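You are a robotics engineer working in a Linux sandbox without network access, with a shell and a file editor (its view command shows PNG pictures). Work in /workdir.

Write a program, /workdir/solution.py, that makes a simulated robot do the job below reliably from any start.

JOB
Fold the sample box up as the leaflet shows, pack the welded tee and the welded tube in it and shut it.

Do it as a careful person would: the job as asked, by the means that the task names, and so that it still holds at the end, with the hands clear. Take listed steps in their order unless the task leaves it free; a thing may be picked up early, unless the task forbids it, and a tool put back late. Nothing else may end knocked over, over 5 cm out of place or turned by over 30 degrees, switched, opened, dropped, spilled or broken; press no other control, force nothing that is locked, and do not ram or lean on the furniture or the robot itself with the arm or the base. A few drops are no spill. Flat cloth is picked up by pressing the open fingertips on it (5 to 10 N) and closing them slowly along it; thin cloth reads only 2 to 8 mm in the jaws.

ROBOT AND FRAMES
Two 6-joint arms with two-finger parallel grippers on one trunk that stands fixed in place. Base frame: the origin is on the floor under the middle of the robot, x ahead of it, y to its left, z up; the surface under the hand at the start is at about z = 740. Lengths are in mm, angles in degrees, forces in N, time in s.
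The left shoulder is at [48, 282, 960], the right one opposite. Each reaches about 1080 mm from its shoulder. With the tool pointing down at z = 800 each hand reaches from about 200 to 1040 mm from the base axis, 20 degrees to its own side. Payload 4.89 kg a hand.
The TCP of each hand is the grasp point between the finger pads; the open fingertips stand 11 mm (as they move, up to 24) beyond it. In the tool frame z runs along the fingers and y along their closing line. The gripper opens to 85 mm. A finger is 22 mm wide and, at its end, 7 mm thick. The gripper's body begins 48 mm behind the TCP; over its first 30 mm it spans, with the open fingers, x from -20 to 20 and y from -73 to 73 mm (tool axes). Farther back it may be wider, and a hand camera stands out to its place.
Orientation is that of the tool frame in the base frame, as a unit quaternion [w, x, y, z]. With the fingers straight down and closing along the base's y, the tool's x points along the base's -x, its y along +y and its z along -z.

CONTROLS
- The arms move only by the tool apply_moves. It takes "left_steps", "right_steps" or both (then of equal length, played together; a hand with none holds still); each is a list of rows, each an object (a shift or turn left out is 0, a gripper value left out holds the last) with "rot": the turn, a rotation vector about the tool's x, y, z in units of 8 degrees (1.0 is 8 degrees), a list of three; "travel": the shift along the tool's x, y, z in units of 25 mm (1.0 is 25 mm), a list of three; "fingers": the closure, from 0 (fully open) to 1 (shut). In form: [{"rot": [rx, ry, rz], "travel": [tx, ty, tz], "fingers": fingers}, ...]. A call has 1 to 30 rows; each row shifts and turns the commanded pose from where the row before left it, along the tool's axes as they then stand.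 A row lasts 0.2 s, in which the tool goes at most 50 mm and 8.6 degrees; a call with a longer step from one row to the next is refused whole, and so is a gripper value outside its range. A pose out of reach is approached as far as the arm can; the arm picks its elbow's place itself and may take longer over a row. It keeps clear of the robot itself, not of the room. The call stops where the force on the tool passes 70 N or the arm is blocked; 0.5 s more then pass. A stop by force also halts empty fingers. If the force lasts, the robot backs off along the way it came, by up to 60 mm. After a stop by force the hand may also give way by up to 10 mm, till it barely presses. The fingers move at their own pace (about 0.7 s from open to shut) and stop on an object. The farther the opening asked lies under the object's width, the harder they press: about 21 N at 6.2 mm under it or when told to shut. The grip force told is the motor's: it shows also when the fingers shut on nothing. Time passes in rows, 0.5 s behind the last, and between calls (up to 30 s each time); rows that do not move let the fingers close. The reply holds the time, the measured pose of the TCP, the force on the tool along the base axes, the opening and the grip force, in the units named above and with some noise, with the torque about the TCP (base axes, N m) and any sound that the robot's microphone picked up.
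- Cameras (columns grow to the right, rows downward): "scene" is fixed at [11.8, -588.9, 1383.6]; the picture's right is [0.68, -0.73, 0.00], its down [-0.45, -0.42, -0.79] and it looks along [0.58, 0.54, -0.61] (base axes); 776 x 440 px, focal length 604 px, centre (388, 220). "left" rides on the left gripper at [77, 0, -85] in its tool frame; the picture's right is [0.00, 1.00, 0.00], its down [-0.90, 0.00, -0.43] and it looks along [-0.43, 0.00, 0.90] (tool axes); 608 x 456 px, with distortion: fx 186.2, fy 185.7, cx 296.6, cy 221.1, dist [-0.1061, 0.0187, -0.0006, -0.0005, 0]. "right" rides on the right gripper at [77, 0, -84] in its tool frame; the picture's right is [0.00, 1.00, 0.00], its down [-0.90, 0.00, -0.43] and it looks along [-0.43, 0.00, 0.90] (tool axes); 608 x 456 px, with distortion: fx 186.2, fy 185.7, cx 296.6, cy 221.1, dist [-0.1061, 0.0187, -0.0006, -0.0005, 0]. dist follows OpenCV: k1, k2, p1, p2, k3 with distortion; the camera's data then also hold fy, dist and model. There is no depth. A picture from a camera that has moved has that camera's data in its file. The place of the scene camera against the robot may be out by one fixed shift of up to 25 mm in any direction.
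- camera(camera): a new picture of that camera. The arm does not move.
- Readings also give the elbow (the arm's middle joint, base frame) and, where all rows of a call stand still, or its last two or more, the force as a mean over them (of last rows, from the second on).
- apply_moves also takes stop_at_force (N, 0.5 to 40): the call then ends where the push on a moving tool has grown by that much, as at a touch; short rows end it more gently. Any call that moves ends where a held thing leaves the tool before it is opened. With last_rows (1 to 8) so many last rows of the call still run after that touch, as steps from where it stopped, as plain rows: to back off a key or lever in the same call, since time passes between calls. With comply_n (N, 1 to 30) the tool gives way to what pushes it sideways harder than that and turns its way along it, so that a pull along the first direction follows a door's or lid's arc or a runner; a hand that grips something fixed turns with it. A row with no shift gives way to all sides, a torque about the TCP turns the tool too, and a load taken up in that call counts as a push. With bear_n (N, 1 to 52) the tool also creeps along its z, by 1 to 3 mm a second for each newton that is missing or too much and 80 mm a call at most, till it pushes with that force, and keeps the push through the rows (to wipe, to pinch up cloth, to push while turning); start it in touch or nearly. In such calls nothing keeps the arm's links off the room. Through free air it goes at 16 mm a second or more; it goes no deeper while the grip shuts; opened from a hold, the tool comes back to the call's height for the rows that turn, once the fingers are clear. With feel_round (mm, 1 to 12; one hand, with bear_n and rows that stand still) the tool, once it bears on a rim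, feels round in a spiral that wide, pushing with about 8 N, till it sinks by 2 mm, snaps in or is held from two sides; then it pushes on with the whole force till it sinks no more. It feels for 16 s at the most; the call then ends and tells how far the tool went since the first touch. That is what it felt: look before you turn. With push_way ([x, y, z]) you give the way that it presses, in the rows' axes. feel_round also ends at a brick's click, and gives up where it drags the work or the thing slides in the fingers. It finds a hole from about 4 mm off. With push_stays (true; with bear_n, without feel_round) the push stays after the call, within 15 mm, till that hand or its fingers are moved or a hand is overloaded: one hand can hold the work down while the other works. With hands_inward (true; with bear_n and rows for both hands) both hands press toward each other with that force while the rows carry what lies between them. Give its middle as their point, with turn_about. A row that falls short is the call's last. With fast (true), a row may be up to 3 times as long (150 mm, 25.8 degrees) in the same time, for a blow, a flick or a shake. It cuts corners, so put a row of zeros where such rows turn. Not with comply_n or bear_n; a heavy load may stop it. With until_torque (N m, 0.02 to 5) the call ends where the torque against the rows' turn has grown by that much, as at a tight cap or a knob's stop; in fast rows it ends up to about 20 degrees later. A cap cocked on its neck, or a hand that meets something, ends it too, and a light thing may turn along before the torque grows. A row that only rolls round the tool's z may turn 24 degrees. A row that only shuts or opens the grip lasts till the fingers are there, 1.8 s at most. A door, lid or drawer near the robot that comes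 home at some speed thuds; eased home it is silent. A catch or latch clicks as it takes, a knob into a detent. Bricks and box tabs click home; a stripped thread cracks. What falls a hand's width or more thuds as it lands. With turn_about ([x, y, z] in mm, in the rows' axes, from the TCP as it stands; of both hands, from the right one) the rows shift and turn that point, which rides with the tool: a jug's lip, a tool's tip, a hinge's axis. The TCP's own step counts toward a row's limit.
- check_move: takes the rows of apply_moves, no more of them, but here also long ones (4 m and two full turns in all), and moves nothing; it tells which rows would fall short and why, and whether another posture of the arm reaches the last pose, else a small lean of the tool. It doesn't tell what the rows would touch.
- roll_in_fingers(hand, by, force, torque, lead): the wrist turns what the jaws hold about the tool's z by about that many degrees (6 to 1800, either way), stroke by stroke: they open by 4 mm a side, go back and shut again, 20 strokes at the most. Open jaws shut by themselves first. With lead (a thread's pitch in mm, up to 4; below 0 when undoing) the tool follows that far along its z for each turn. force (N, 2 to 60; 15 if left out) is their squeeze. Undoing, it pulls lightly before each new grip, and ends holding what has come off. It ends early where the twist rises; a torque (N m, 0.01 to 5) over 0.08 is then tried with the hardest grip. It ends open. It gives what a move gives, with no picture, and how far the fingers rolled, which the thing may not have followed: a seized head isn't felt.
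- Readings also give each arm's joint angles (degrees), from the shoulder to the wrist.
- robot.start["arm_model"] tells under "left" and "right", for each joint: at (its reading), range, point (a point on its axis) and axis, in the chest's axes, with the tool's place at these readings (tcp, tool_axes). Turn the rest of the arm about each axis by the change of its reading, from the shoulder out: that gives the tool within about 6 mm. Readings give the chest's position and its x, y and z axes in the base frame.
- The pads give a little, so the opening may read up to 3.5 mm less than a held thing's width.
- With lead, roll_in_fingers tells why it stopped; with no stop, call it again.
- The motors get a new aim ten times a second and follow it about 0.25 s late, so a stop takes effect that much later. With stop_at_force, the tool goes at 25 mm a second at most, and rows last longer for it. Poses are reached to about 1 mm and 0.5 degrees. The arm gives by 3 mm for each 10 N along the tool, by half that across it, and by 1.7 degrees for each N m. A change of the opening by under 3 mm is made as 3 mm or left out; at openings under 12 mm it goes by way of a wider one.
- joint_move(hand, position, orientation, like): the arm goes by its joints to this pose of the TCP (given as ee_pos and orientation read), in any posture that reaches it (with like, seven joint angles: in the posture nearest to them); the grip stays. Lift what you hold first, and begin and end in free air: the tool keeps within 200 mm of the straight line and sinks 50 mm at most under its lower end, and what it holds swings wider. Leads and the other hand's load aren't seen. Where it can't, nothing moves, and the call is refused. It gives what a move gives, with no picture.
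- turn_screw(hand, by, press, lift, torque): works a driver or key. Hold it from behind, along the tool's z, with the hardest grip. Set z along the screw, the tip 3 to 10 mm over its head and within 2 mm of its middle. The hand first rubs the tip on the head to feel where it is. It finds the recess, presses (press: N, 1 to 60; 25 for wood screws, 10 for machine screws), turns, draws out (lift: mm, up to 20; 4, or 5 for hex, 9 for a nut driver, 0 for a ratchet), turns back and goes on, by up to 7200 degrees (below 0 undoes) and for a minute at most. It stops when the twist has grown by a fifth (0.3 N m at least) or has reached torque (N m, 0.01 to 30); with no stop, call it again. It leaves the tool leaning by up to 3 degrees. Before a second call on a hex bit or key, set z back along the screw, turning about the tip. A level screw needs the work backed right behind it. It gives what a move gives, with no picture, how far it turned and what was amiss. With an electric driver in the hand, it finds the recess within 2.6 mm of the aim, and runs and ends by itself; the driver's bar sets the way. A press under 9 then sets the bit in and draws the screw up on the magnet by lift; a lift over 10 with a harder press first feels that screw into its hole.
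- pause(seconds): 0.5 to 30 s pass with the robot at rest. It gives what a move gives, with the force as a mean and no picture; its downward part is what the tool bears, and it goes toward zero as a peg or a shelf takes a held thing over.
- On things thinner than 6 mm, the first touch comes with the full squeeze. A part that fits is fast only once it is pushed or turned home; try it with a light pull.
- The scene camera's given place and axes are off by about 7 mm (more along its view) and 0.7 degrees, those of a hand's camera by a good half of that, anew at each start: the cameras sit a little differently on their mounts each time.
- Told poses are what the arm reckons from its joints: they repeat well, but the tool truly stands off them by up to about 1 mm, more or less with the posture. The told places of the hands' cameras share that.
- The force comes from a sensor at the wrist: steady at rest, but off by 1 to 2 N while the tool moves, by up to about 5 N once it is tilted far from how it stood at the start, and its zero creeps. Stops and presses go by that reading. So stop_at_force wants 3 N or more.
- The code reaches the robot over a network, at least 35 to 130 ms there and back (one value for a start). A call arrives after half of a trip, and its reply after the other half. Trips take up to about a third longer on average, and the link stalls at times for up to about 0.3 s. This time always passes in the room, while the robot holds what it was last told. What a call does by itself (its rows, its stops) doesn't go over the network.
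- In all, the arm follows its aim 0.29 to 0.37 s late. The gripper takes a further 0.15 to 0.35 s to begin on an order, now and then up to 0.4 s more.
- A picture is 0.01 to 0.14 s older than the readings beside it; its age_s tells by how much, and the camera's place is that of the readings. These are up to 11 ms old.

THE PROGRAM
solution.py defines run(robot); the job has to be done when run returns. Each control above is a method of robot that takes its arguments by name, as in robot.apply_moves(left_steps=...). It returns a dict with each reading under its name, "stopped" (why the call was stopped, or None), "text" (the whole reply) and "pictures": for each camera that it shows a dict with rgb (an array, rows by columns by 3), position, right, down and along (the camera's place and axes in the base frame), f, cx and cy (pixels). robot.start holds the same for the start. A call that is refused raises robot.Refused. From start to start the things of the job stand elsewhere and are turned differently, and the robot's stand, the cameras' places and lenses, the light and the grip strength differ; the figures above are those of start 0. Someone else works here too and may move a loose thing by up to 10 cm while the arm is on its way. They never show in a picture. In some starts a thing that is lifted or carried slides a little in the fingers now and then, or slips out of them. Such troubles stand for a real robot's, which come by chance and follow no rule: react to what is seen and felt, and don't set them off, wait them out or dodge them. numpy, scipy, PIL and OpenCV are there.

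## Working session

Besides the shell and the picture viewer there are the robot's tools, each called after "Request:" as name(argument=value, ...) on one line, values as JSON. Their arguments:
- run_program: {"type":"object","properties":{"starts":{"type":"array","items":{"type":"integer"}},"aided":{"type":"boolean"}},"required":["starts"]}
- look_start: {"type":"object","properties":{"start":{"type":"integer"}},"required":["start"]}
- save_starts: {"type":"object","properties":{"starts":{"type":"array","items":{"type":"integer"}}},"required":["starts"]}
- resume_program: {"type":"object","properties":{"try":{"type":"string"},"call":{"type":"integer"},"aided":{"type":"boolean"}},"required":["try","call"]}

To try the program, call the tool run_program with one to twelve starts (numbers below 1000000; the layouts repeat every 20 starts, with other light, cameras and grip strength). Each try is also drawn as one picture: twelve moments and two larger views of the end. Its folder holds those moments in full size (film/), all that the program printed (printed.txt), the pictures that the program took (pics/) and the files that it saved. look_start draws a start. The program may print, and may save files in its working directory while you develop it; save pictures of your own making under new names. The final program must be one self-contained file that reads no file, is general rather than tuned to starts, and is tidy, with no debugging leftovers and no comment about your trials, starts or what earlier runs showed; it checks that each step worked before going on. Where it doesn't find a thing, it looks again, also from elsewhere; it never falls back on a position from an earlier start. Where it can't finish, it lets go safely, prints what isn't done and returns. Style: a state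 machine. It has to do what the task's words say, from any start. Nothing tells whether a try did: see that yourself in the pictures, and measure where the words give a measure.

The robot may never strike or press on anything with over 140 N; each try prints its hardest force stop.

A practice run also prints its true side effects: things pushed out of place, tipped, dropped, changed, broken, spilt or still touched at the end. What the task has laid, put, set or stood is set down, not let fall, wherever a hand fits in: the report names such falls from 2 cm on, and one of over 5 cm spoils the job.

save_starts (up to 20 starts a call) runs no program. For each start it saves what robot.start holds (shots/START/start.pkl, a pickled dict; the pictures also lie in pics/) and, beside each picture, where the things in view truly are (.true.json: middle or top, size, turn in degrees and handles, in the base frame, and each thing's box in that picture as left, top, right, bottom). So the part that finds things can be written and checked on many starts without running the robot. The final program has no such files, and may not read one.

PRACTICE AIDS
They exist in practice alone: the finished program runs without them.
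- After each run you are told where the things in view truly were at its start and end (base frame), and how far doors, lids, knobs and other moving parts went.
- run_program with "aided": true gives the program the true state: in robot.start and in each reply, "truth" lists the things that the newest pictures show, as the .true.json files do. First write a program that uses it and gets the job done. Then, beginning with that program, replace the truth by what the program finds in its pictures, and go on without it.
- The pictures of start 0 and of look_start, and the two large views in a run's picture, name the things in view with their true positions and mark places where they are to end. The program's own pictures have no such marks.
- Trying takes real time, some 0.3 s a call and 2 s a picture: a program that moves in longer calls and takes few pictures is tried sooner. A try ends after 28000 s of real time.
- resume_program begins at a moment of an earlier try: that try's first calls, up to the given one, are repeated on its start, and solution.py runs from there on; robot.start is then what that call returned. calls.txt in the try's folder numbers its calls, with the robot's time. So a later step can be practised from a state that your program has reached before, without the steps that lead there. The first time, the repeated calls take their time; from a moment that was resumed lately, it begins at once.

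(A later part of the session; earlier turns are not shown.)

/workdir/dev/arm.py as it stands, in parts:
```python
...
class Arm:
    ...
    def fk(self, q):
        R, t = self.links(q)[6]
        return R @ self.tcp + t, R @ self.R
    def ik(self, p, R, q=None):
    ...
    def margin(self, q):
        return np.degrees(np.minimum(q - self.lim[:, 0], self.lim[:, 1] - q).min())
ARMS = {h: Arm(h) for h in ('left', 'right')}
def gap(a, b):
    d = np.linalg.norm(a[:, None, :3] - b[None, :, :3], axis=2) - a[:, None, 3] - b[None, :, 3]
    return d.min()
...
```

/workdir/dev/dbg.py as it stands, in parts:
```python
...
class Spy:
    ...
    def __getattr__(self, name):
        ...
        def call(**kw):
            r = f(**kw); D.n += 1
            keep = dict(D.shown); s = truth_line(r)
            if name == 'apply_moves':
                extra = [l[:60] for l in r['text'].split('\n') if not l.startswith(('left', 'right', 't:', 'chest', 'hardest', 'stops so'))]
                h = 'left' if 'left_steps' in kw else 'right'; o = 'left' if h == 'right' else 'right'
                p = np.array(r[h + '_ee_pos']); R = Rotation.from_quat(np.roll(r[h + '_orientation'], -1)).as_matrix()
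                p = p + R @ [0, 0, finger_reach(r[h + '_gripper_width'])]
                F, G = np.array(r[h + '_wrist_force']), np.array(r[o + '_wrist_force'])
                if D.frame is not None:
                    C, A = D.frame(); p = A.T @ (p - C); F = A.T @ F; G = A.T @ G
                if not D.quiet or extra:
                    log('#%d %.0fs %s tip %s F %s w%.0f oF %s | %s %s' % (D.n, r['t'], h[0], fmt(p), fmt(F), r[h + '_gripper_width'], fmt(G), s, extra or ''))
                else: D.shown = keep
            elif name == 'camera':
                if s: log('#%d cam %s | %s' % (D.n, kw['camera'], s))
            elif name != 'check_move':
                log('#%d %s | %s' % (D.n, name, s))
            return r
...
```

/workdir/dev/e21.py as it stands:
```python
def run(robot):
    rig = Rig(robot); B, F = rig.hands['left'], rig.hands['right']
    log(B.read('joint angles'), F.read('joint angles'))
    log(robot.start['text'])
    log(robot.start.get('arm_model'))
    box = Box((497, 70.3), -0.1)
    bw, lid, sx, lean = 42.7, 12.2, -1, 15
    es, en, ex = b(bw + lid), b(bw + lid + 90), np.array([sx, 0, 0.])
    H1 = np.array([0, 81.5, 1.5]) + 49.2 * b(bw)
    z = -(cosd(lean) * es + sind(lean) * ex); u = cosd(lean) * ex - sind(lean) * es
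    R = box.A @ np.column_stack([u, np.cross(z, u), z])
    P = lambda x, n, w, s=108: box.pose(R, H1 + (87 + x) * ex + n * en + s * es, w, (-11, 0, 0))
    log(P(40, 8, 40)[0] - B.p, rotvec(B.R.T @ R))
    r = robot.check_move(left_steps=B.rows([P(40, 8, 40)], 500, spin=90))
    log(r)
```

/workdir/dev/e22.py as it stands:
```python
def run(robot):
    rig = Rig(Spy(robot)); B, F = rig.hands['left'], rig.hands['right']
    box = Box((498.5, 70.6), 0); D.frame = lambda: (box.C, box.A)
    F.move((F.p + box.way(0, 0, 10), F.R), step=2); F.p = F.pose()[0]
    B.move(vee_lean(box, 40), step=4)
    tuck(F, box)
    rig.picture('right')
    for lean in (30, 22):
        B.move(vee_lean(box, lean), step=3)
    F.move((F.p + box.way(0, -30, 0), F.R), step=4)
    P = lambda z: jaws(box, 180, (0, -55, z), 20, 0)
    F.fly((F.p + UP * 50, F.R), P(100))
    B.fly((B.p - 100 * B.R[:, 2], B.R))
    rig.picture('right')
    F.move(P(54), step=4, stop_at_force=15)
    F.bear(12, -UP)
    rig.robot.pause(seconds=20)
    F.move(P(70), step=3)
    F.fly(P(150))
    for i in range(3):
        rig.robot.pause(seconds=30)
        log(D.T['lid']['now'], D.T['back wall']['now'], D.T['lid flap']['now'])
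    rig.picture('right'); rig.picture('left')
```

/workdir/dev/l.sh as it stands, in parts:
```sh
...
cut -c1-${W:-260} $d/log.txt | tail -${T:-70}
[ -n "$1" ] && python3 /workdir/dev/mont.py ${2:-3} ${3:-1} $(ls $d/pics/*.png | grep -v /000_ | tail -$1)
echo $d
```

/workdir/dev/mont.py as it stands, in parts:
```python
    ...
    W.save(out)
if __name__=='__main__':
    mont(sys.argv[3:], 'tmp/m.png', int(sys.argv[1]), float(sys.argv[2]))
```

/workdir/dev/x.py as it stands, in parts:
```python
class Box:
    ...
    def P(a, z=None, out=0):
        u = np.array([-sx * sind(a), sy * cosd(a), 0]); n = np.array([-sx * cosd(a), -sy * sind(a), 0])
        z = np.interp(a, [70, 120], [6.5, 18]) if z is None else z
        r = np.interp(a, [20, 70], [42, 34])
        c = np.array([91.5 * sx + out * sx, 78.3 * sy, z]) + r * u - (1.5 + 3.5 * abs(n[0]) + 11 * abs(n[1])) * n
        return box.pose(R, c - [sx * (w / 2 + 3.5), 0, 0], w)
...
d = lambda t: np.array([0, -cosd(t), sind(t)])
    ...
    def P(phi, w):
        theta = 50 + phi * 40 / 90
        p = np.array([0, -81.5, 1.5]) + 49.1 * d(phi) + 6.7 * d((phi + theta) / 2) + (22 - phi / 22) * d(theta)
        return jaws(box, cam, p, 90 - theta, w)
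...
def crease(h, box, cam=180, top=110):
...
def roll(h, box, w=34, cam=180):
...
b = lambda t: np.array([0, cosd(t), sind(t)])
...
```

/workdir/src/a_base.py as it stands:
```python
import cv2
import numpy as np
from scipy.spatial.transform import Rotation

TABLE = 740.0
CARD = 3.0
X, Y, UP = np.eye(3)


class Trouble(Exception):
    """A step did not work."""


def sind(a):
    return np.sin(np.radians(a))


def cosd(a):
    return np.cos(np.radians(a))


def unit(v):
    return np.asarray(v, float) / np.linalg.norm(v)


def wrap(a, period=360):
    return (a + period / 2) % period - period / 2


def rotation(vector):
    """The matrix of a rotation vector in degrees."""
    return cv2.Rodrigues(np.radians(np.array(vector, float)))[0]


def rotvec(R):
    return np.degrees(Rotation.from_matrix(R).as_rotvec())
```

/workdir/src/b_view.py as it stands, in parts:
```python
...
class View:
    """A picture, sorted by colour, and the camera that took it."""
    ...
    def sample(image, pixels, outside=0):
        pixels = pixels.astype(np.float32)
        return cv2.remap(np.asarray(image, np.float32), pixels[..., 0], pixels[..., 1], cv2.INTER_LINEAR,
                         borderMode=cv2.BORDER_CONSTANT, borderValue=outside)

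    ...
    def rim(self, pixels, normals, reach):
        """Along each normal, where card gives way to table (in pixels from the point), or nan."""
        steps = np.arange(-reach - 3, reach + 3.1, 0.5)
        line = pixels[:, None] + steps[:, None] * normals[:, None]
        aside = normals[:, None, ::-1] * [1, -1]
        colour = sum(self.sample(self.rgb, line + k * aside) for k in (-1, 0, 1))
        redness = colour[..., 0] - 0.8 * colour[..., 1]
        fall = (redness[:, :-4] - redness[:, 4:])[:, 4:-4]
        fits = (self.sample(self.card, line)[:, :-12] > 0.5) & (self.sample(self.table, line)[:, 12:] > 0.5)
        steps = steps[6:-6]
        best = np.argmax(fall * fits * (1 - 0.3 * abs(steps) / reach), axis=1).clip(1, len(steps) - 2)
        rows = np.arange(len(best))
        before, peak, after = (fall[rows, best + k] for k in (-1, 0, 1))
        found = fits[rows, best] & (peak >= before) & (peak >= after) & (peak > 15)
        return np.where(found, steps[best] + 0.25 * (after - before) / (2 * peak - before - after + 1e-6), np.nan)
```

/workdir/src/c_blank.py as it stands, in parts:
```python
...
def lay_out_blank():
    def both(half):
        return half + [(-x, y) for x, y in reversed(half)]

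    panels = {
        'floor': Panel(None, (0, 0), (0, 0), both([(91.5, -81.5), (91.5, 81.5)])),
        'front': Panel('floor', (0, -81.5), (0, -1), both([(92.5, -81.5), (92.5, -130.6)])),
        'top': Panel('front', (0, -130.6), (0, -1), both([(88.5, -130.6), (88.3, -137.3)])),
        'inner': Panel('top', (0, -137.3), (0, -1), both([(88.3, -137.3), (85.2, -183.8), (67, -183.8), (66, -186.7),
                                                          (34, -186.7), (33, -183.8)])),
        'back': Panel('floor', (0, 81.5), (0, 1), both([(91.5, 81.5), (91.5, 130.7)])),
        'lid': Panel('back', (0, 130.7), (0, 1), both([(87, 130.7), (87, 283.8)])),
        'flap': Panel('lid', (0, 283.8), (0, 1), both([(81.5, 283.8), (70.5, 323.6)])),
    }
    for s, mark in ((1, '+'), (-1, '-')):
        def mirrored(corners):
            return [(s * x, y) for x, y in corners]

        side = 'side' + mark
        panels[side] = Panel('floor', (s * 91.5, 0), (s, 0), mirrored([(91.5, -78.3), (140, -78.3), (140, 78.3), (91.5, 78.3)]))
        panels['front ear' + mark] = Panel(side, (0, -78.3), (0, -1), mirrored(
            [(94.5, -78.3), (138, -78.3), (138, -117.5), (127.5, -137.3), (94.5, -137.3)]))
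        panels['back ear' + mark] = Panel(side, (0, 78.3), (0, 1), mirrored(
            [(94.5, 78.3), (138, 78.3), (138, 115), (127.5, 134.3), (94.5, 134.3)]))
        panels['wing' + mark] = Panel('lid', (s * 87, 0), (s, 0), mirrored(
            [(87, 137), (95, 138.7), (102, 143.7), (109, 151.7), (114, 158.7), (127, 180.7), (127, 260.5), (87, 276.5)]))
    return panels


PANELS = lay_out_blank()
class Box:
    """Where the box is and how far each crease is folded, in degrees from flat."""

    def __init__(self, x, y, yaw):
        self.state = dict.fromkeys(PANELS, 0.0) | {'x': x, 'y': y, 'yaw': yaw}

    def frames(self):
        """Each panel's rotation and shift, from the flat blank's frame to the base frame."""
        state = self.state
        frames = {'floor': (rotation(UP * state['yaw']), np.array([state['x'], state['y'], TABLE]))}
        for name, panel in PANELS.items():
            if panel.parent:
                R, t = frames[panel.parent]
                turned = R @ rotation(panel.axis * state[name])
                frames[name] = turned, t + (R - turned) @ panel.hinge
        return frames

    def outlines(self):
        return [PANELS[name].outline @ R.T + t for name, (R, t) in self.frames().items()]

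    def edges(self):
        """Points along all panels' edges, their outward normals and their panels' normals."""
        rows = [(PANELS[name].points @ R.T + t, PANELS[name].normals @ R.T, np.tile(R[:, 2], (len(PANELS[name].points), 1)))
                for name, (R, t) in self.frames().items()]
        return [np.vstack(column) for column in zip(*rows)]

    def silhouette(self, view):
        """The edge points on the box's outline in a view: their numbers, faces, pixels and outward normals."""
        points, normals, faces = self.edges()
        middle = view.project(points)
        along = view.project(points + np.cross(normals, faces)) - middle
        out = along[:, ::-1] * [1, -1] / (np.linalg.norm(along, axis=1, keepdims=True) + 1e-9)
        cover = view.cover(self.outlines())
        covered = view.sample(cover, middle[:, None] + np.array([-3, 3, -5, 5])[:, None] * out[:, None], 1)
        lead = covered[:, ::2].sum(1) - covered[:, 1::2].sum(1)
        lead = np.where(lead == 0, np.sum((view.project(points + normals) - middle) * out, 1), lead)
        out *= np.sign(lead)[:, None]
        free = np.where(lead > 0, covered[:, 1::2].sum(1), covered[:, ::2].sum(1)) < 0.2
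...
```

View /workdir/tmp/m.png

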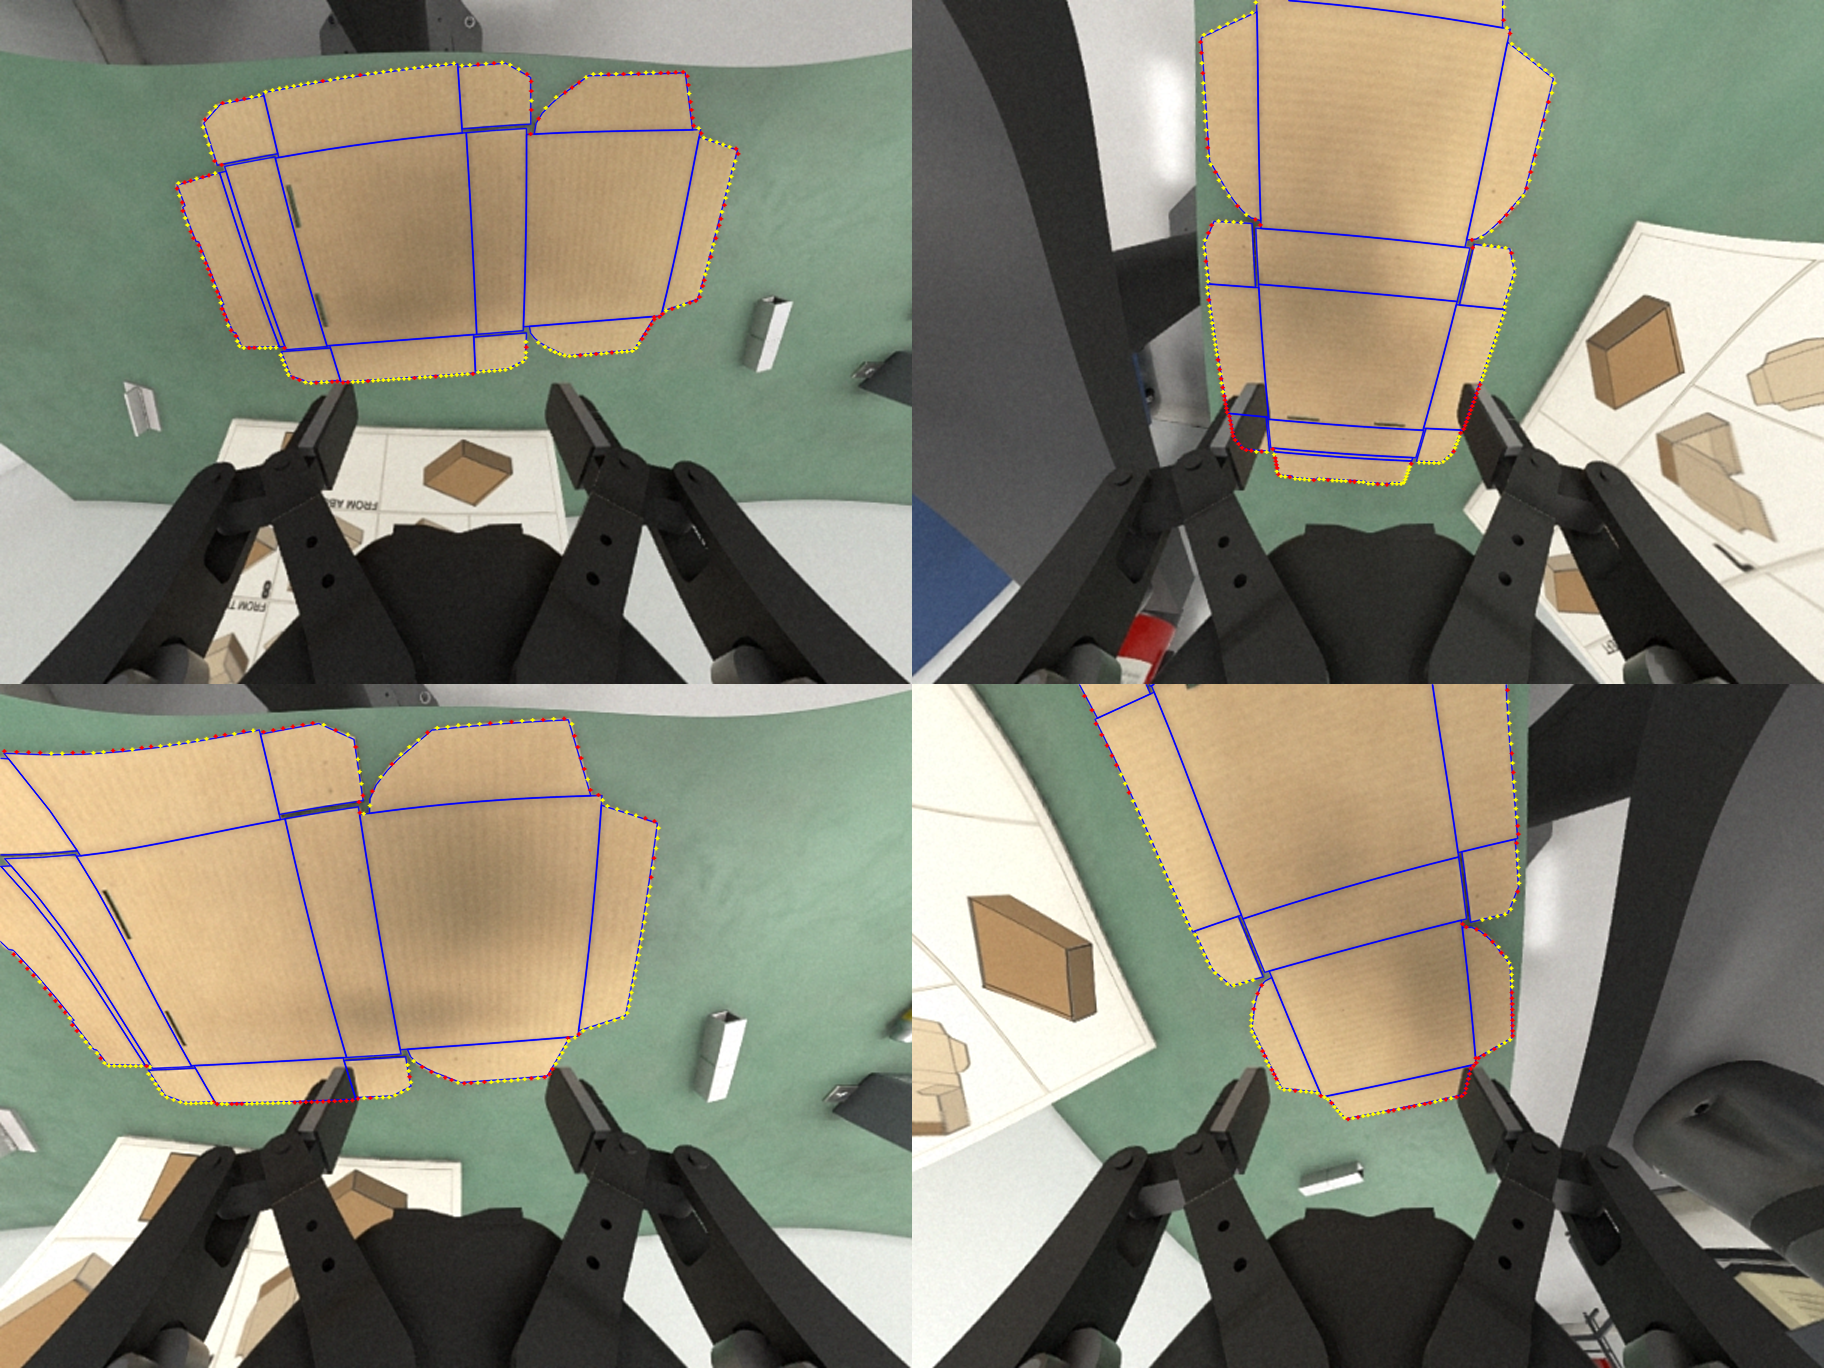

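```bash
cd /workdir
python3 - <<'E'
import re
p='src/b_view.py'; s=open(p).read()
old=s[s.index("        fall = (redness"):]
new='''        fall = (redness[:, :-4] - redness[:, 4:])[:, 3:-3]
        before, peak, after = fall[:, :-2], fall[:, 1:-1], fall[:, 2:]
        fits = (self.sample(self.card, line)[:, :-12] > 0.5) & (self.sample(self.table, line)[:, 12:] > 0.5)
        fits &= (peak >= before) & (peak >= after) & (peak > 15)
        places = steps[6:-6] + 0.25 * (after - before) / np.maximum(2 * peak - before - after, 1e-3)
        best = np.arange(len(pixels)), np.argmax(peak * fits * (1 - 0.3 * abs(steps[6:-6]) / reach), axis=1)
        return np.where(fits[best], places[best], np.nan)
'''
open(p,'w').write(s.replace(old,new))
p='src/c_blank.py'; s=open(p).read()
s=s.replace('''    """Where the box is and how far each crease is folded, in degrees from flat."""

    def __init__(self, x, y, yaw):
        self.state = dict.fromkeys(PANELS, 0.0) | {'x': x, 'y': y, 'yaw': yaw}
''','''    """Where the box is and how far each crease is folded, in degrees from flat.

    Its frame has x away from the robot and y toward the lid, so it is a mirror image when the lid is to the right.
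    """

    def __init__(self, x, y, yaw, lid_side):
        self.lid_side = lid_side
        self.state = dict.fromkeys(PANELS, 0.0) | {'x': x, 'y': y, 'yaw': yaw}

    def way(self, vector):
        return self.axes() @ vector

    def axes(self):
        return rotation(UP * self.state['yaw']) * [1, self.lid_side, 1]

    def at(self, point):
        return self.way(point) + [self.state['x'], self.state['y'], TABLE]

    def local(self, points):
        return (points - self.at([0, 0, 0])) @ self.axes()

    def pose(self, point, pointing=-UP, camera=-X, width=0, edge=0):
        """The TCP's pose with the fingertips at a point: their middle, or a place `edge` mm toward the camera."""
        return tool_pose(self.at(point), self.way(pointing), self.way(camera), width, edge)

    def jaws(self, point, lean, width=0, aside=0):
        """The same with the wrist leaning to the front, for a place `aside` mm toward the finger on the lid's side."""
        return self.pose(point - aside * ray(lean), ray(lean - 90), width=width)
''')
s=s.replace("""        state = self.state
        frames = {'floor': (rotation(UP * state['yaw']), np.array([state['x'], state['y'], TABLE]))}""","""        frames = {'floor': (self.axes(), self.at([0, 0, 0]))}""").replace("panel.axis * state[name]","panel.axis * self.state[name]")
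s=s.replace("(109, 151.7), (114, 158.7), (127, 180.7), (127, 260.5)","(109.5, 151.3), (114.5, 158.4), (127.2, 180.6), (127.2, 260.5)")
open(p,'w').write(s)
E
cat >> src/a_base.py <<'E'


def ray(a):
    """The direction that rises by an angle from y toward z."""
    return np.array([0, cosd(a), sind(a)])


def finger_reach(width):
    """How far the fingertips stand beyond the TCP at this opening."""
    return np.sqrt(57.15 ** 2 - (width / 2 - 4.9) ** 2) - 32.9


def tool_pose(tips, pointing=-UP, camera=-X, width=0, edge=0):
    z = unit(pointing)
    x = unit(camera - z * np.dot(camera, z))
    return tips - z * finger_reach(width) - x * edge, np.column_stack([x, np.cross(z, x), z])
E
cat > src/e_hand.py <<'E'


# ---------------------------------------------------------------------------------------------- the arms

class Hand:
    """One arm. It keeps the pose that it was last told to take, since rows are steps from there."""

    def __init__(self, robot, name):
        self.robot, self.name = robot, name
        self.side = 1 if name == 'left' else -1
        self.reading = robot.start
        self.mount = np.zeros(6)
        self.carrying = False
        self.p, self.R = self.measured()

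    def read(self, what):
        return np.array(self.reading[f'{self.name}_{what}'], float)

    def measured(self):
        return self.read('ee_pos'), Rotation.from_quat(np.roll(self.read('orientation'), -1)).as_matrix()

    def opening(self):
        return float(self.read('gripper_width'))

    def tips(self):
        p, R = self.measured()
        return p + R[:, 2] * finger_reach(self.opening())

    def shifted(self, shift):
        return self.p + shift, self.R

    def drawn_back(self, distance):
        return self.shifted(-distance * self.R[:, 2])

    def view(self):
        return View(self.robot.camera(camera=self.name)['pictures'][self.name], self.mount)

    def pause(self, seconds):
        self.reading = self.robot.pause(seconds=seconds)

    def path(self, poses, step):
        path = [(self.p, self.R)]
        for p, R in poses:
            start, axes = path[-1]
            turn = rotvec(axes.T @ R)
            count = int(max(1, np.ceil(np.linalg.norm(p - start) / step), np.ceil(np.linalg.norm(turn) / 7)))
            path += [(start + (p - start) * t, axes @ rotation(turn * t)) for t in np.arange(1, count + 1) / count]
        return path[1:]

    def play(self, path, width=None, **options):
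        """Runs along a path, a row to each pose; tells why it was stopped, if it was."""
        while path:
            count = -(-len(path) // -(-len(path) // 30))
            rows = []
            for p, R in path[:count]:
                rows.append({'travel': (self.R.T @ (p - self.p) / 25).tolist(), 'rot': (rotvec(self.R.T @ R) / 8).tolist()})
                self.p, self.R = p, R
            if width is not None:
                rows[0]['fingers'] = float(1 - width / 85)
            self.reading = self.robot.apply_moves(**{f'{self.name}_steps': rows}, **options)
            stopped = self.reading['stopped']
            if stopped:
                self.p, self.R = self.measured()
                if self.carrying or 'held thing' not in stopped:
                    return stopped
                # Card that was only pressed between the fingers has been left behind on purpose: go on from here.
                gaps = [np.linalg.norm(p - self.p) + np.linalg.norm(rotvec(self.R.T @ R)) for p, R in path[:count]]
                count = int(np.argmin(gaps))
                path = self.path(path[count:count + 1], 25) + path[count + 1:]
            else:
                path = path[count:]
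        return None

    def move(self, *poses, step=8.0, width=None, rest=0, **options):
        """Goes through the poses; it may bend card on the way."""
        path = self.path(poses or [(self.p, self.R)], step)
        stopped = self.play(path + path[-1:] * rest, width, **options)
        if stopped:
            raise Trouble(f'the {self.name} hand was stopped ({stopped})')

    def grip(self, width):
        self.move(width=width, rest=4)
        return self.opening()

    def fly(self, *poses, step=35.0, width=None):
        """Goes through free air, and makes up for what the arm is off at the end."""
        for _ in range(3):
            self.move(*poses, step=step, width=width)
            p, R = self.measured()
            if np.linalg.norm(p - self.p) < 1.5 and np.linalg.norm(rotvec(R.T @ self.R)) < 0.7:
                return
            self.p, self.R = p, R
            poses, width = poses[-1:], None
        raise Trouble(f'the {self.name} hand does not get to its place')

    def touch(self, pose, force=5.0, step=3.0):
        """Goes toward a pose until it meets something; tells whether it did."""
        stopped = self.play(self.path([pose], step), stop_at_force=force)
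        if stopped and 'held thing' in stopped:
            raise Trouble('the part slipped out of the fingers')
        return bool(stopped)

    def bear(self, force, way, *poses, step=8.0):
        """Pushes along a way of the base frame with a force, through the poses and after them."""
        self.move(*poses, step=step, rest=0 if poses else 3, bear_n=force, push_stays=True, push_way=(self.R.T @ way).tolist())
        self.p = self.measured()[0]
E
cat > src/f_folds.py <<'E'


# ---------------------------------------------------------------------------------------------- the folds
# Points are in the box's frame, in mm. Creased card springs back by about two fifths of its bend, so each
# crease is bent well past where it is to stay, and held there for a while.

def hold(hand, box, point, lean, force):
    """Pins the box down with both open fingers, the wrist leaning out of the other hand's way."""
    def pose(height):
        return box.pose(point + UP * height, ray(lean - 90), -np.sign(lean) * Y, 68, 11)

    hand.fly(pose(105), pose(62 if point[2] < 10 else 12), width=68)
    if not hand.touch(pose(-5), step=5) or box.local(hand.tips())[2] > point[2] + 11 * sind(abs(lean)) + 5:
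        raise Trouble('the fingers did not come down on the card as expected')
    hand.bear(force, -UP)


def release(hand):
    hand.move(hand.shifted(UP * 20), step=5)
    hand.p = hand.measured()[0]
    hand.fly(hand.shifted(UP * 90))


def scoop(hand, box, edge, outward, radius, height, camera=-X):
    """Lifts a flat panel: the back of the shut fingers presses on its edge and draws it up by friction."""
    def pose(gap, z):
        return box.pose(edge + outward * (gap + 6.5) + UP * z, camera=camera)

    def arc(z):
        return box.way(outward * np.sqrt(radius ** 2 - z ** 2) + UP * z)

    hand.fly(pose(6, 100), pose(6, 8), width=0)
    if not hand.touch(pose(6, -6), step=1.5):
        raise Trouble('there is no table beside the edge')
    ground = box.local(hand.tips())[2]
    if ground > 2:
        raise Trouble('the fingers came down on something beside the edge')
    hand.move(pose(6, ground - 0.3), pose(-1, ground - 0.3), step=3)
    inward = -box.way(outward)
    hand.bear(17, inward)
    heights = np.r_[0:6:0.8, 6:16:1.5, 16:50:2.5, 52:height:3]
    heights = heights[heights <= height]
    for stretch in (heights[:29], heights[28:]):
        if len(stretch) > 1:
            hand.bear(17, inward, *[hand.shifted(arc(z) - arc(stretch[0])) for z in stretch[1:]])
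    hand.pause(3)
    hand.move(hand.shifted(-inward * 30), step=5)
    hand.p = hand.measured()[0]
    hand.fly(hand.shifted(UP * 80))


def bend_side(hand, box, s, top=165):
    """Sweeps a lifted side wall over toward the floor."""
    hinge, outward = np.array([91.5 * s, 20, 1.5]), s * X

    def pose(out, up):
        return box.pose(hinge + outward * out + UP * up, camera=Y)

    def arc(a):
        if a < 90:
            return pose(49.5 * cosd(a) + 9, max(40.5 * sind(a) - 8, 0))
        return pose(40.5 * cosd(a) + 1.5 * sind(a) + 6.5, 40.5 * sind(a) - 1.5 * cosd(a))

    hand.fly(pose(63.5, 100), pose(63.5, 0.5), width=0)
    hand.move(*[arc(a) for a in range(15, 131, 5)])
    hand.move(*[arc(a) for a in range(135, top + 1, 5)], rest=1)
    hand.pause(15)
    hand.move(*[arc(a) for a in range(top, 99, -5)])
    hand.fly(hand.shifted(box.way(outward * 25)), hand.shifted(box.way(outward * 25 + UP * 70)), step=10)


def bend_ear(hand, box, sx, sy, top=155):
    """Sweeps an ear inward with the pad of the outer finger."""
    def pose(a, z=None, out=0):
        along, face = np.array([-sx * sind(a), sy * cosd(a), 0]), np.array([-sx * cosd(a), -sy * sind(a), 0])
        z = np.interp(a, [70, 120], [6.5, 18]) if z is None else z
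        finger = ([(91.5 + out) * sx, 78.3 * sy, z] + np.interp(a, [20, 70], [42, 34]) * along
                  - (1.5 + 3.5 * abs(face[0]) + 11 * abs(face[1])) * face)
        return box.pose(finger - sx * X * 26, camera=sy * Y, width=45)

    hand.fly(pose(-55, 90, 4), pose(-55, None, 4), width=45)
    hand.move(*[pose(a) for a in range(-50, 41, 10)], step=5)
    hand.move(*[pose(a) for a in range(50, top + 1, 5)], step=6, rest=2)
    hand.move(*[pose(a) for a in range(top, 69, -10)], step=6)
    hand.fly(pose(70, 90))


def raise_front(hand, box):
    """Takes the lifted inner wall by its faces and stands the front wall up with it."""
    def pose(a, width=0):
        inner = 50 + a * 40 / 90
        point = [0, -81.5, 1.5] + 49.1 * ray(180 - a) + 6.7 * ray(180 - (a + inner) / 2) + (22 - a / 22) * ray(180 - inner)
        return box.jaws(point, 90 - inner, width)

    p, R = pose(0, 40)
    hand.fly((p + box.way([0, -35, 80]), R), (p + box.way([0, -35, 0]), R), width=40)
    hand.move((p, R), step=6)
    hand.move(pose(0), width=0, rest=5)
    if not 1.2 < hand.opening() < 6:
        raise Trouble('the inner wall is not between the fingers')
    hand.move(*[pose(a) for a in range(5, 91, 5)], step=5)
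    hand.pause(5)
    hand.move(pose(90, 25), width=25, rest=3)
    hand.move(pose(50, 25))
    hand.fly(hand.drawn_back(50))


def crease_front(hand, box):
    """Pushes the inner wall over the top of the front wall."""
    def pose(a):
        point = [0, -81.5, 50.6] + 6.7 * ray(90 - a / 2) + 26 * ray(90 - a) + (1.5 + 6.5 * abs(sind(a - 70))) * ray(180 - a)
        return box.jaws(point, 20)

    p, R = pose(0)
    hand.fly(hand.shifted(box.way([0, -30, 0])), (p + box.way([0, -75, 0]), R), width=0)
    hand.move((p, R))
    hand.move(*[pose(a) for a in range(10, 111, 10)], step=3)
    hand.pause(10)
    hand.move(*[pose(a) for a in range(110, 49, -10)], step=4)
    hand.move(hand.shifted(box.way([0, -75, 0])))


def roll_front(hand, box):
    """With one finger behind the front wall, the other rolls the inner wall down over the ears; returns the wall's thickness."""
    def pose(y, z, lean, width):
        return box.jaws(np.array([0, y, z]), lean, width, -width / 2)

    hand.fly(pose(-165, 42, 45, 34), width=34)
    hand.move(pose(-83.5, 42, 45, 34), step=5)
    hand.move(*[pose(-83.5, z, lean, 34) for z, lean in ((42, 30), (40, 15), (34, 0), (24, 0))], pose(-83.5, 24, 0, 26), step=3)
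    hand.grip(26)
    hand.move(pose(-83.5, 9, 0, 26), pose(-83.5, 9, 0, 20), step=3)
    hand.grip(0)
    hand.move(pose(-83.5, 9, 0, 12), step=1, rest=4)
    hand.move(pose(-83.5, 12, 0, 10), step=1, rest=4)
    thickness = hand.opening()
    hand.grip(30)
    hand.fly(hand.shifted(UP * 90))
    return thickness


def seat_front(hand, box):
    """Presses on the wall's top, so that the tabs go down into their slots."""
    hand.fly(box.pose([0, -76, 100]), box.pose([0, -76, 57]), width=0)
    hand.bear(20, -UP)
    hand.pause(10)
    hand.move(box.pose([0, -76, 70]), step=4)
    hand.fly(box.pose([0, -76, 110]))


def along_lid(back, lid, distance):
    return [0, 81.5, 1.5] + 49.2 * ray(back) + distance * ray(back + lid)


def along_flap(back, lid, flap, distance):
    return along_lid(back, lid, 153.1) + distance * ray(back + lid + flap)


def flap_pose(box, back, lid, flap, distance=8):
    return box.jaws(along_flap(back, lid, flap, distance), back + lid + flap - 90)


def steer(hand, box, start, end, count, distance=8, step=12):
    """Leads the pinched flap from one set of angles (back wall, lid, flap) to another."""
    hand.move(*[flap_pose(box, *angles, distance) for angles in np.linspace(start, end, count + 1)[1:]], step=step)


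def pinch(hand, what):
    if not 1.2 < hand.grip(0) < 6:
        raise Trouble(f'the {what} is not between the fingers')


def raise_back(hand, box):
    """Takes the lifted flap by its faces and bends the back wall up with it, then the lid's crease."""
    def pose(y, z):
        return box.jaws(np.array([0, y, z]), -45, 50, 25)

    hand.fly(pose(350, 90), pose(350, 7.5), width=50)
    hand.move(pose(300, 7.5), flap_pose(box, 2, 18, 25), step=6)
    pinch(hand, 'flap')
    steer(hand, box, (2, 18, 25), (90, 30, 5), 20, step=14)
    hand.pause(15)
    steer(hand, box, (90, 30, 5), (50, 70, 5), 8, step=10)
    hand.pause(10)
    steer(hand, box, (50, 70, 5), (50, 38, 5), 8, step=14)
    hand.grip(60)
    hand.p = hand.measured()[0]
    hand.fly(hand.drawn_back(80))


def twist_wing(hand, box, s):
    """Pinches a wing from the flap's end and turns it about its crease."""
    back, lid = box.state['back'], box.state['lid']

    def pose(a, distance=105):
        out = cosd(a) * s * X + sind(a) * ray(back + lid + 90)
        return box.pose(along_lid(back, lid, distance) + 87 * s * X + 28 * out, -ray(back + lid), -s * out)

    hand.fly(pose(0, 235), pose(0, 170), width=70)
    hand.move(pose(0), step=10)
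    pinch(hand, 'wing')
    hand.move(*[pose(a) for a in range(5, 106, 5)])
    hand.pause(3)
    hand.move(*[pose(a) for a in range(100, 59, -5)])
    hand.grip(22)
    hand.move(pose(60, 235), step=15)


def squeeze_wing(hand, box, s):
    """Lays a half bent wing flat on the lid between the fingers."""
    back, lid = box.state['back'], box.state['lid']
    up, face = ray(back + lid), ray(back + lid + 90)

    def pose(out, inward, width, distance=108):
        point = along_lid(back, lid, distance) + (87 + out) * s * X + inward * face
        return box.pose(point, -cosd(15) * up - sind(15) * s * X, -X, width, 11 * s)

    hand.fly(pose(40, 8, 40, 235), pose(40, 8, 40), width=40)
    hand.move(pose(0, 8, 40), step=6)
    hand.move(pose(-8, 10, 40), step=3)
    hand.grip(28)
    hand.move(pose(-20, 8, 28), step=3)
    hand.grip(0)
    hand.pause(10)
    hand.grip(36)
    hand.move(pose(30, 8, 36), step=6)
    hand.move(pose(30, 8, 36, 235), step=15)


def bend_flap(hand, box):
    back, lid, flap = (box.state[name] for name in ('back', 'lid', 'flap'))
    hand.fly(flap_pose(box, back, lid, flap, 85), width=60)
    hand.move(flap_pose(box, back, lid, flap, 12), step=10)
    pinch(hand, 'flap')
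    steer(hand, box, (back, lid, flap), (25, 20, 100), 24, 12, 10)
    hand.pause(1)
    steer(hand, box, (25, 20, 100), (0.8 * back + 5, 0.8 * lid + 4, 55), 11, 12, 10)
    hand.grip(30)
    hand.move(hand.drawn_back(60), step=10)


def lower_lid(hand, box):
    """One open finger pushes the lid over, while the other comes to stand the back wall upright."""
    def pose(back, lid, gap=0):
        return box.jaws(along_lid(back, lid, 68) + (1.5 + gap) * ray(back + lid - 90), -40, 75, -41.5)

    start = box.state['back'], box.state['lid']
    p, R = pose(*start, 60)
    hand.fly((p + UP * 150, R), (p, R), width=75)
    hand.move(*[pose(*angles) for angles in np.linspace(start, (90, 43), 4)], pose(90, 55), step=6)


def tilt_lid(hand, box, lean):
    """Rocks about the finger on the back wall, so that the other finger brings the lid further down."""
    hand.move(box.jaws(np.array([0, 84, 36]), -lean, 75, 37.5), step=3)


def tuck_flap(hand, box):
    """Pushes the flap in behind the front wall, and the lid down with it."""
    def pose(lid, flap, gap=0):
        return box.jaws(along_flap(90, lid, flap, 33) + (1.5 + gap) * ray(lid + flap), 35, 0, 6.5)

    rest = box.state['flap']
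    hand.fly(hand.shifted(box.way([0, -40, 40])), pose(60, rest, 40), pose(60, rest, 8), width=0)
    hand.move(*[pose(*angles) for angles in ((60, rest), (60, 75), (60, 95), (62, 110), (69, 110), (75, 108))], step=3)
E
cat > dev/dry.py <<'E'
"""Kinematic dry run of the folds: joint limits and clearances for a box place."""
import sys; sys.path.insert(0, '/workdir/dev')
from off import *
import arm, off
class Dry:
    def __init__(self, edge):
        self.q = {h: arm.ARMS[h].q0.copy() for h in arm.ARMS}; self.w = {h: 85. for h in self.q}
        self.P = {h: arm.ARMS[h].fk(self.q[h]) for h in self.q}; self.stat = {}; self.tag = ''; self.edge = edge
        self.start = self.reply(); self.cl = {h: self.cloud(h) for h in self.q}
    def cloud(self, h): return arm.ARMS[h].cloud(self.q[h], self.w[h])
    def reply(self, stopped=None):
        r = {'stopped': stopped}
        for h, (p, R) in self.P.items():
            r[h + '_ee_pos'] = p; r[h + '_orientation'] = np.roll(Rotation.from_matrix(R).as_quat(), 1); r[h + '_gripper_width'] = max(3, self.w[h])
        return r
    def pause(self, seconds): return self.reply()
    def note(self, k, v):
        if v < self.stat.get(k, (1e9,))[0]: self.stat[k] = (v, self.tag)
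    def apply_moves(self, **kw):
        h = 'left' if 'left_steps' in kw else 'right'; rows = kw[h + '_steps']; A = arm.ARMS[h]
        if 'stop_at_force' in kw: rows = rows[:-max(1, int(5.5 / (25 * np.linalg.norm(rows[0]['travel']))))]
        for i, r in enumerate(rows):
            p, R = self.P[h]; self.P[h] = p + R @ r['travel'] * 25, R @ rotation(np.array(r['rot']) * 8)
            if 'fingers' in r: self.w[h] = 85 * (1 - r['fingers'])
            if i % 3 and i < len(rows) - 1: continue
            q = A.ik(*self.P[h], self.q[h])
            if q is None: self.note(h[0] + 'reach', -1); continue
            self.q[h] = q; d = np.degrees(q)
            self.note(h[0] + 'elb', 155 - abs(d[2])); self.note(h[0] + 'str', abs(d[2])); self.note(h[0] + 'j6', 175 - abs(d[5])); self.note('lim', A.margin(q))
            a, g = self.cl[h] = self.cloud(h); o = np.vstack(self.cl['left' if h == 'right' else 'right']); m = np.vstack([a, g])
            self.note('arms', arm.gap(m[::2], o[::2])); self.note('table', (a[:, 2] - a[:, 3]).min() - 740)
            low = m[m[:, 2] - m[:, 3] < 1005]
            self.note('leaf', ((self.edge + 360 - low[:, 0]) * 0.906 + (low[:, 2] - 740) * 0.423 - low[:, 3]).min())
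        return self.reply('force' if 'stop_at_force' in kw else None)
def study(edge, cy, yaw=0):
    r = Dry(edge); B, F = Hand(r, 'left'), Hand(r, 'right'); box = Box(edge + 165, cy, yaw, 1)
    def do(f, h, *a):
        r.tag = f.__name__ + str([x for x in a if isinstance(x, int)][:2])
        try: f(h, *a)
        except Trouble as e: print(r.tag, e)
    def wait(h, y, z=170): r.tag = 'wait%d' % y; h.fly(box.pose([35, y, z], width=85), width=85)
    wait(F, -230); wait(B, 150)
    for s in (-1, 1):
        do(hold, F, box, np.array([-13. * s, -35, 3]), 30, 40); do(scoop, B, box, np.array([140 * s, 10, 0]), s * X, 49, 32, Y)
        wait(B, 150); do(bend_side, B, box, s); wait(B, 150); do(release, F)
    do(hold, F, box, np.array([0., -5, 3]), 30, 20)
    for s in (1, -1): do(bend_ear, B, box, s, 1)
    wait(B, 150); do(release, F); wait(F, -230)
    do(hold, B, box, np.array([0., 25, 3]), -30, 40)
    for s in (1, -1): do(bend_ear, F, box, s, -1)
    wait(F, -200); do(scoop, F, box, np.array([0, -184, 0]), -Y, 51, 37); wait(F, -200)
    for f in (raise_front, crease_front, roll_front, seat_front): do(f, F, box)
    wait(F, -200); do(release, B); wait(B, 250)
    do(hold, F, box, np.array([0., -30, 3]), 30, 40); do(scoop, B, box, np.array([0, 323.6, 0]), Y, 193, 104); wait(B, 250)
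    do(raise_back, B, box); box.state.update(back=48, lid=39, flap=5)
    for s in (-1, 1): do(twist_wing, B, box, s); do(squeeze_wing, B, box, s)
    do(bend_flap, B, box); box.state.update(back=43, lid=33, flap=54)
    wait(B, 250, 280); do(release, F); do(hold, F, box, np.array([0, -78.5, 52]), 45, 20)
    do(lower_lid, B, box); do(tilt_lid, B, box, 40); do(tuck_flap, F, box); do(tilt_lid, B, box, 22)
    return r.stat
if __name__ == '__main__':
    for edge, cy in eval(sys.argv[1]):
        st = study(edge, cy)
        print(edge, cy, ' '.join('%s=%.0f(%s)' % (k, v, t) for k, (v, t) in sorted(st.items()) if v < 25), flush=True)
E
(python3 dev/dry.py "[(250,y) for y in (-150,-100,-50,0)]+[(330,y) for y in (-50,70)]" > tmp/a.txt & python3 dev/dry.py "[(420,y) for y in (-100,-50,0,50)]+[(290,y) for y in (-100,-50)]" > tmp/b.txt; wait); cat tmp/a.txt tmp/b.txt
```

```text
250 -150 arms=-2(raise_back[]) leaf=17(bend_side[1]) lelb=8(raise_back[]) lim=9(bend_ear[-1, -1]) relb=-0(bend_ear[-1, -1])
250 -100 arms=-2(raise_back[]) leaf=17(bend_side[1]) lelb=8(raise_back[]) lim=14(bend_ear[-1, -1]) relb=5(bend_ear[-1, -1])
250 -50 arms=-2(raise_back[]) leaf=17(bend_side[1]) lelb=8(raise_back[]) lim=17(raise_front[]) relb=8(raise_front[])
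250 0 arms=-2(raise_back[]) leaf=17(bend_side[1]) lelb=9(lower_lid[]) lim=17(raise_front[]) relb=8(raise_front[])
330 -50 arms=-2(raise_back[]) leaf=17(bend_side[1]) lelb=21(raise_back[]) relb=19(bend_ear[-1, -1])
330 70 arms=-2(raise_back[]) leaf=17(bend_side[1]) lelb=10(squeeze_wing[-1]) lim=19(squeeze_wing[-1]) relb=23(raise_front[])
420 -100 arms=-2(raise_back[]) leaf=17(bend_side[1])
420 -50 arms=-2(raise_back[]) leaf=17(bend_side[1])
420 0 arms=-2(raise_back[]) leaf=17(bend_side[1])
420 50 arms=-2(raise_back[]) leaf=17(bend_side[1]) lelb=21(squeeze_wing[-1])
290 -100 arms=-2(raise_back[]) leaf=17(bend_side[1]) lelb=14(raise_back[]) lim=18(bend_ear[-1, -1]) relb=9(bend_ear[-1, -1])
290 -50 arms=-2(raise_back[]) leaf=17(bend_side[1]) lelb=15(raise_back[]) lim=23(raise_front[]) relb=14(raise_front[])
```

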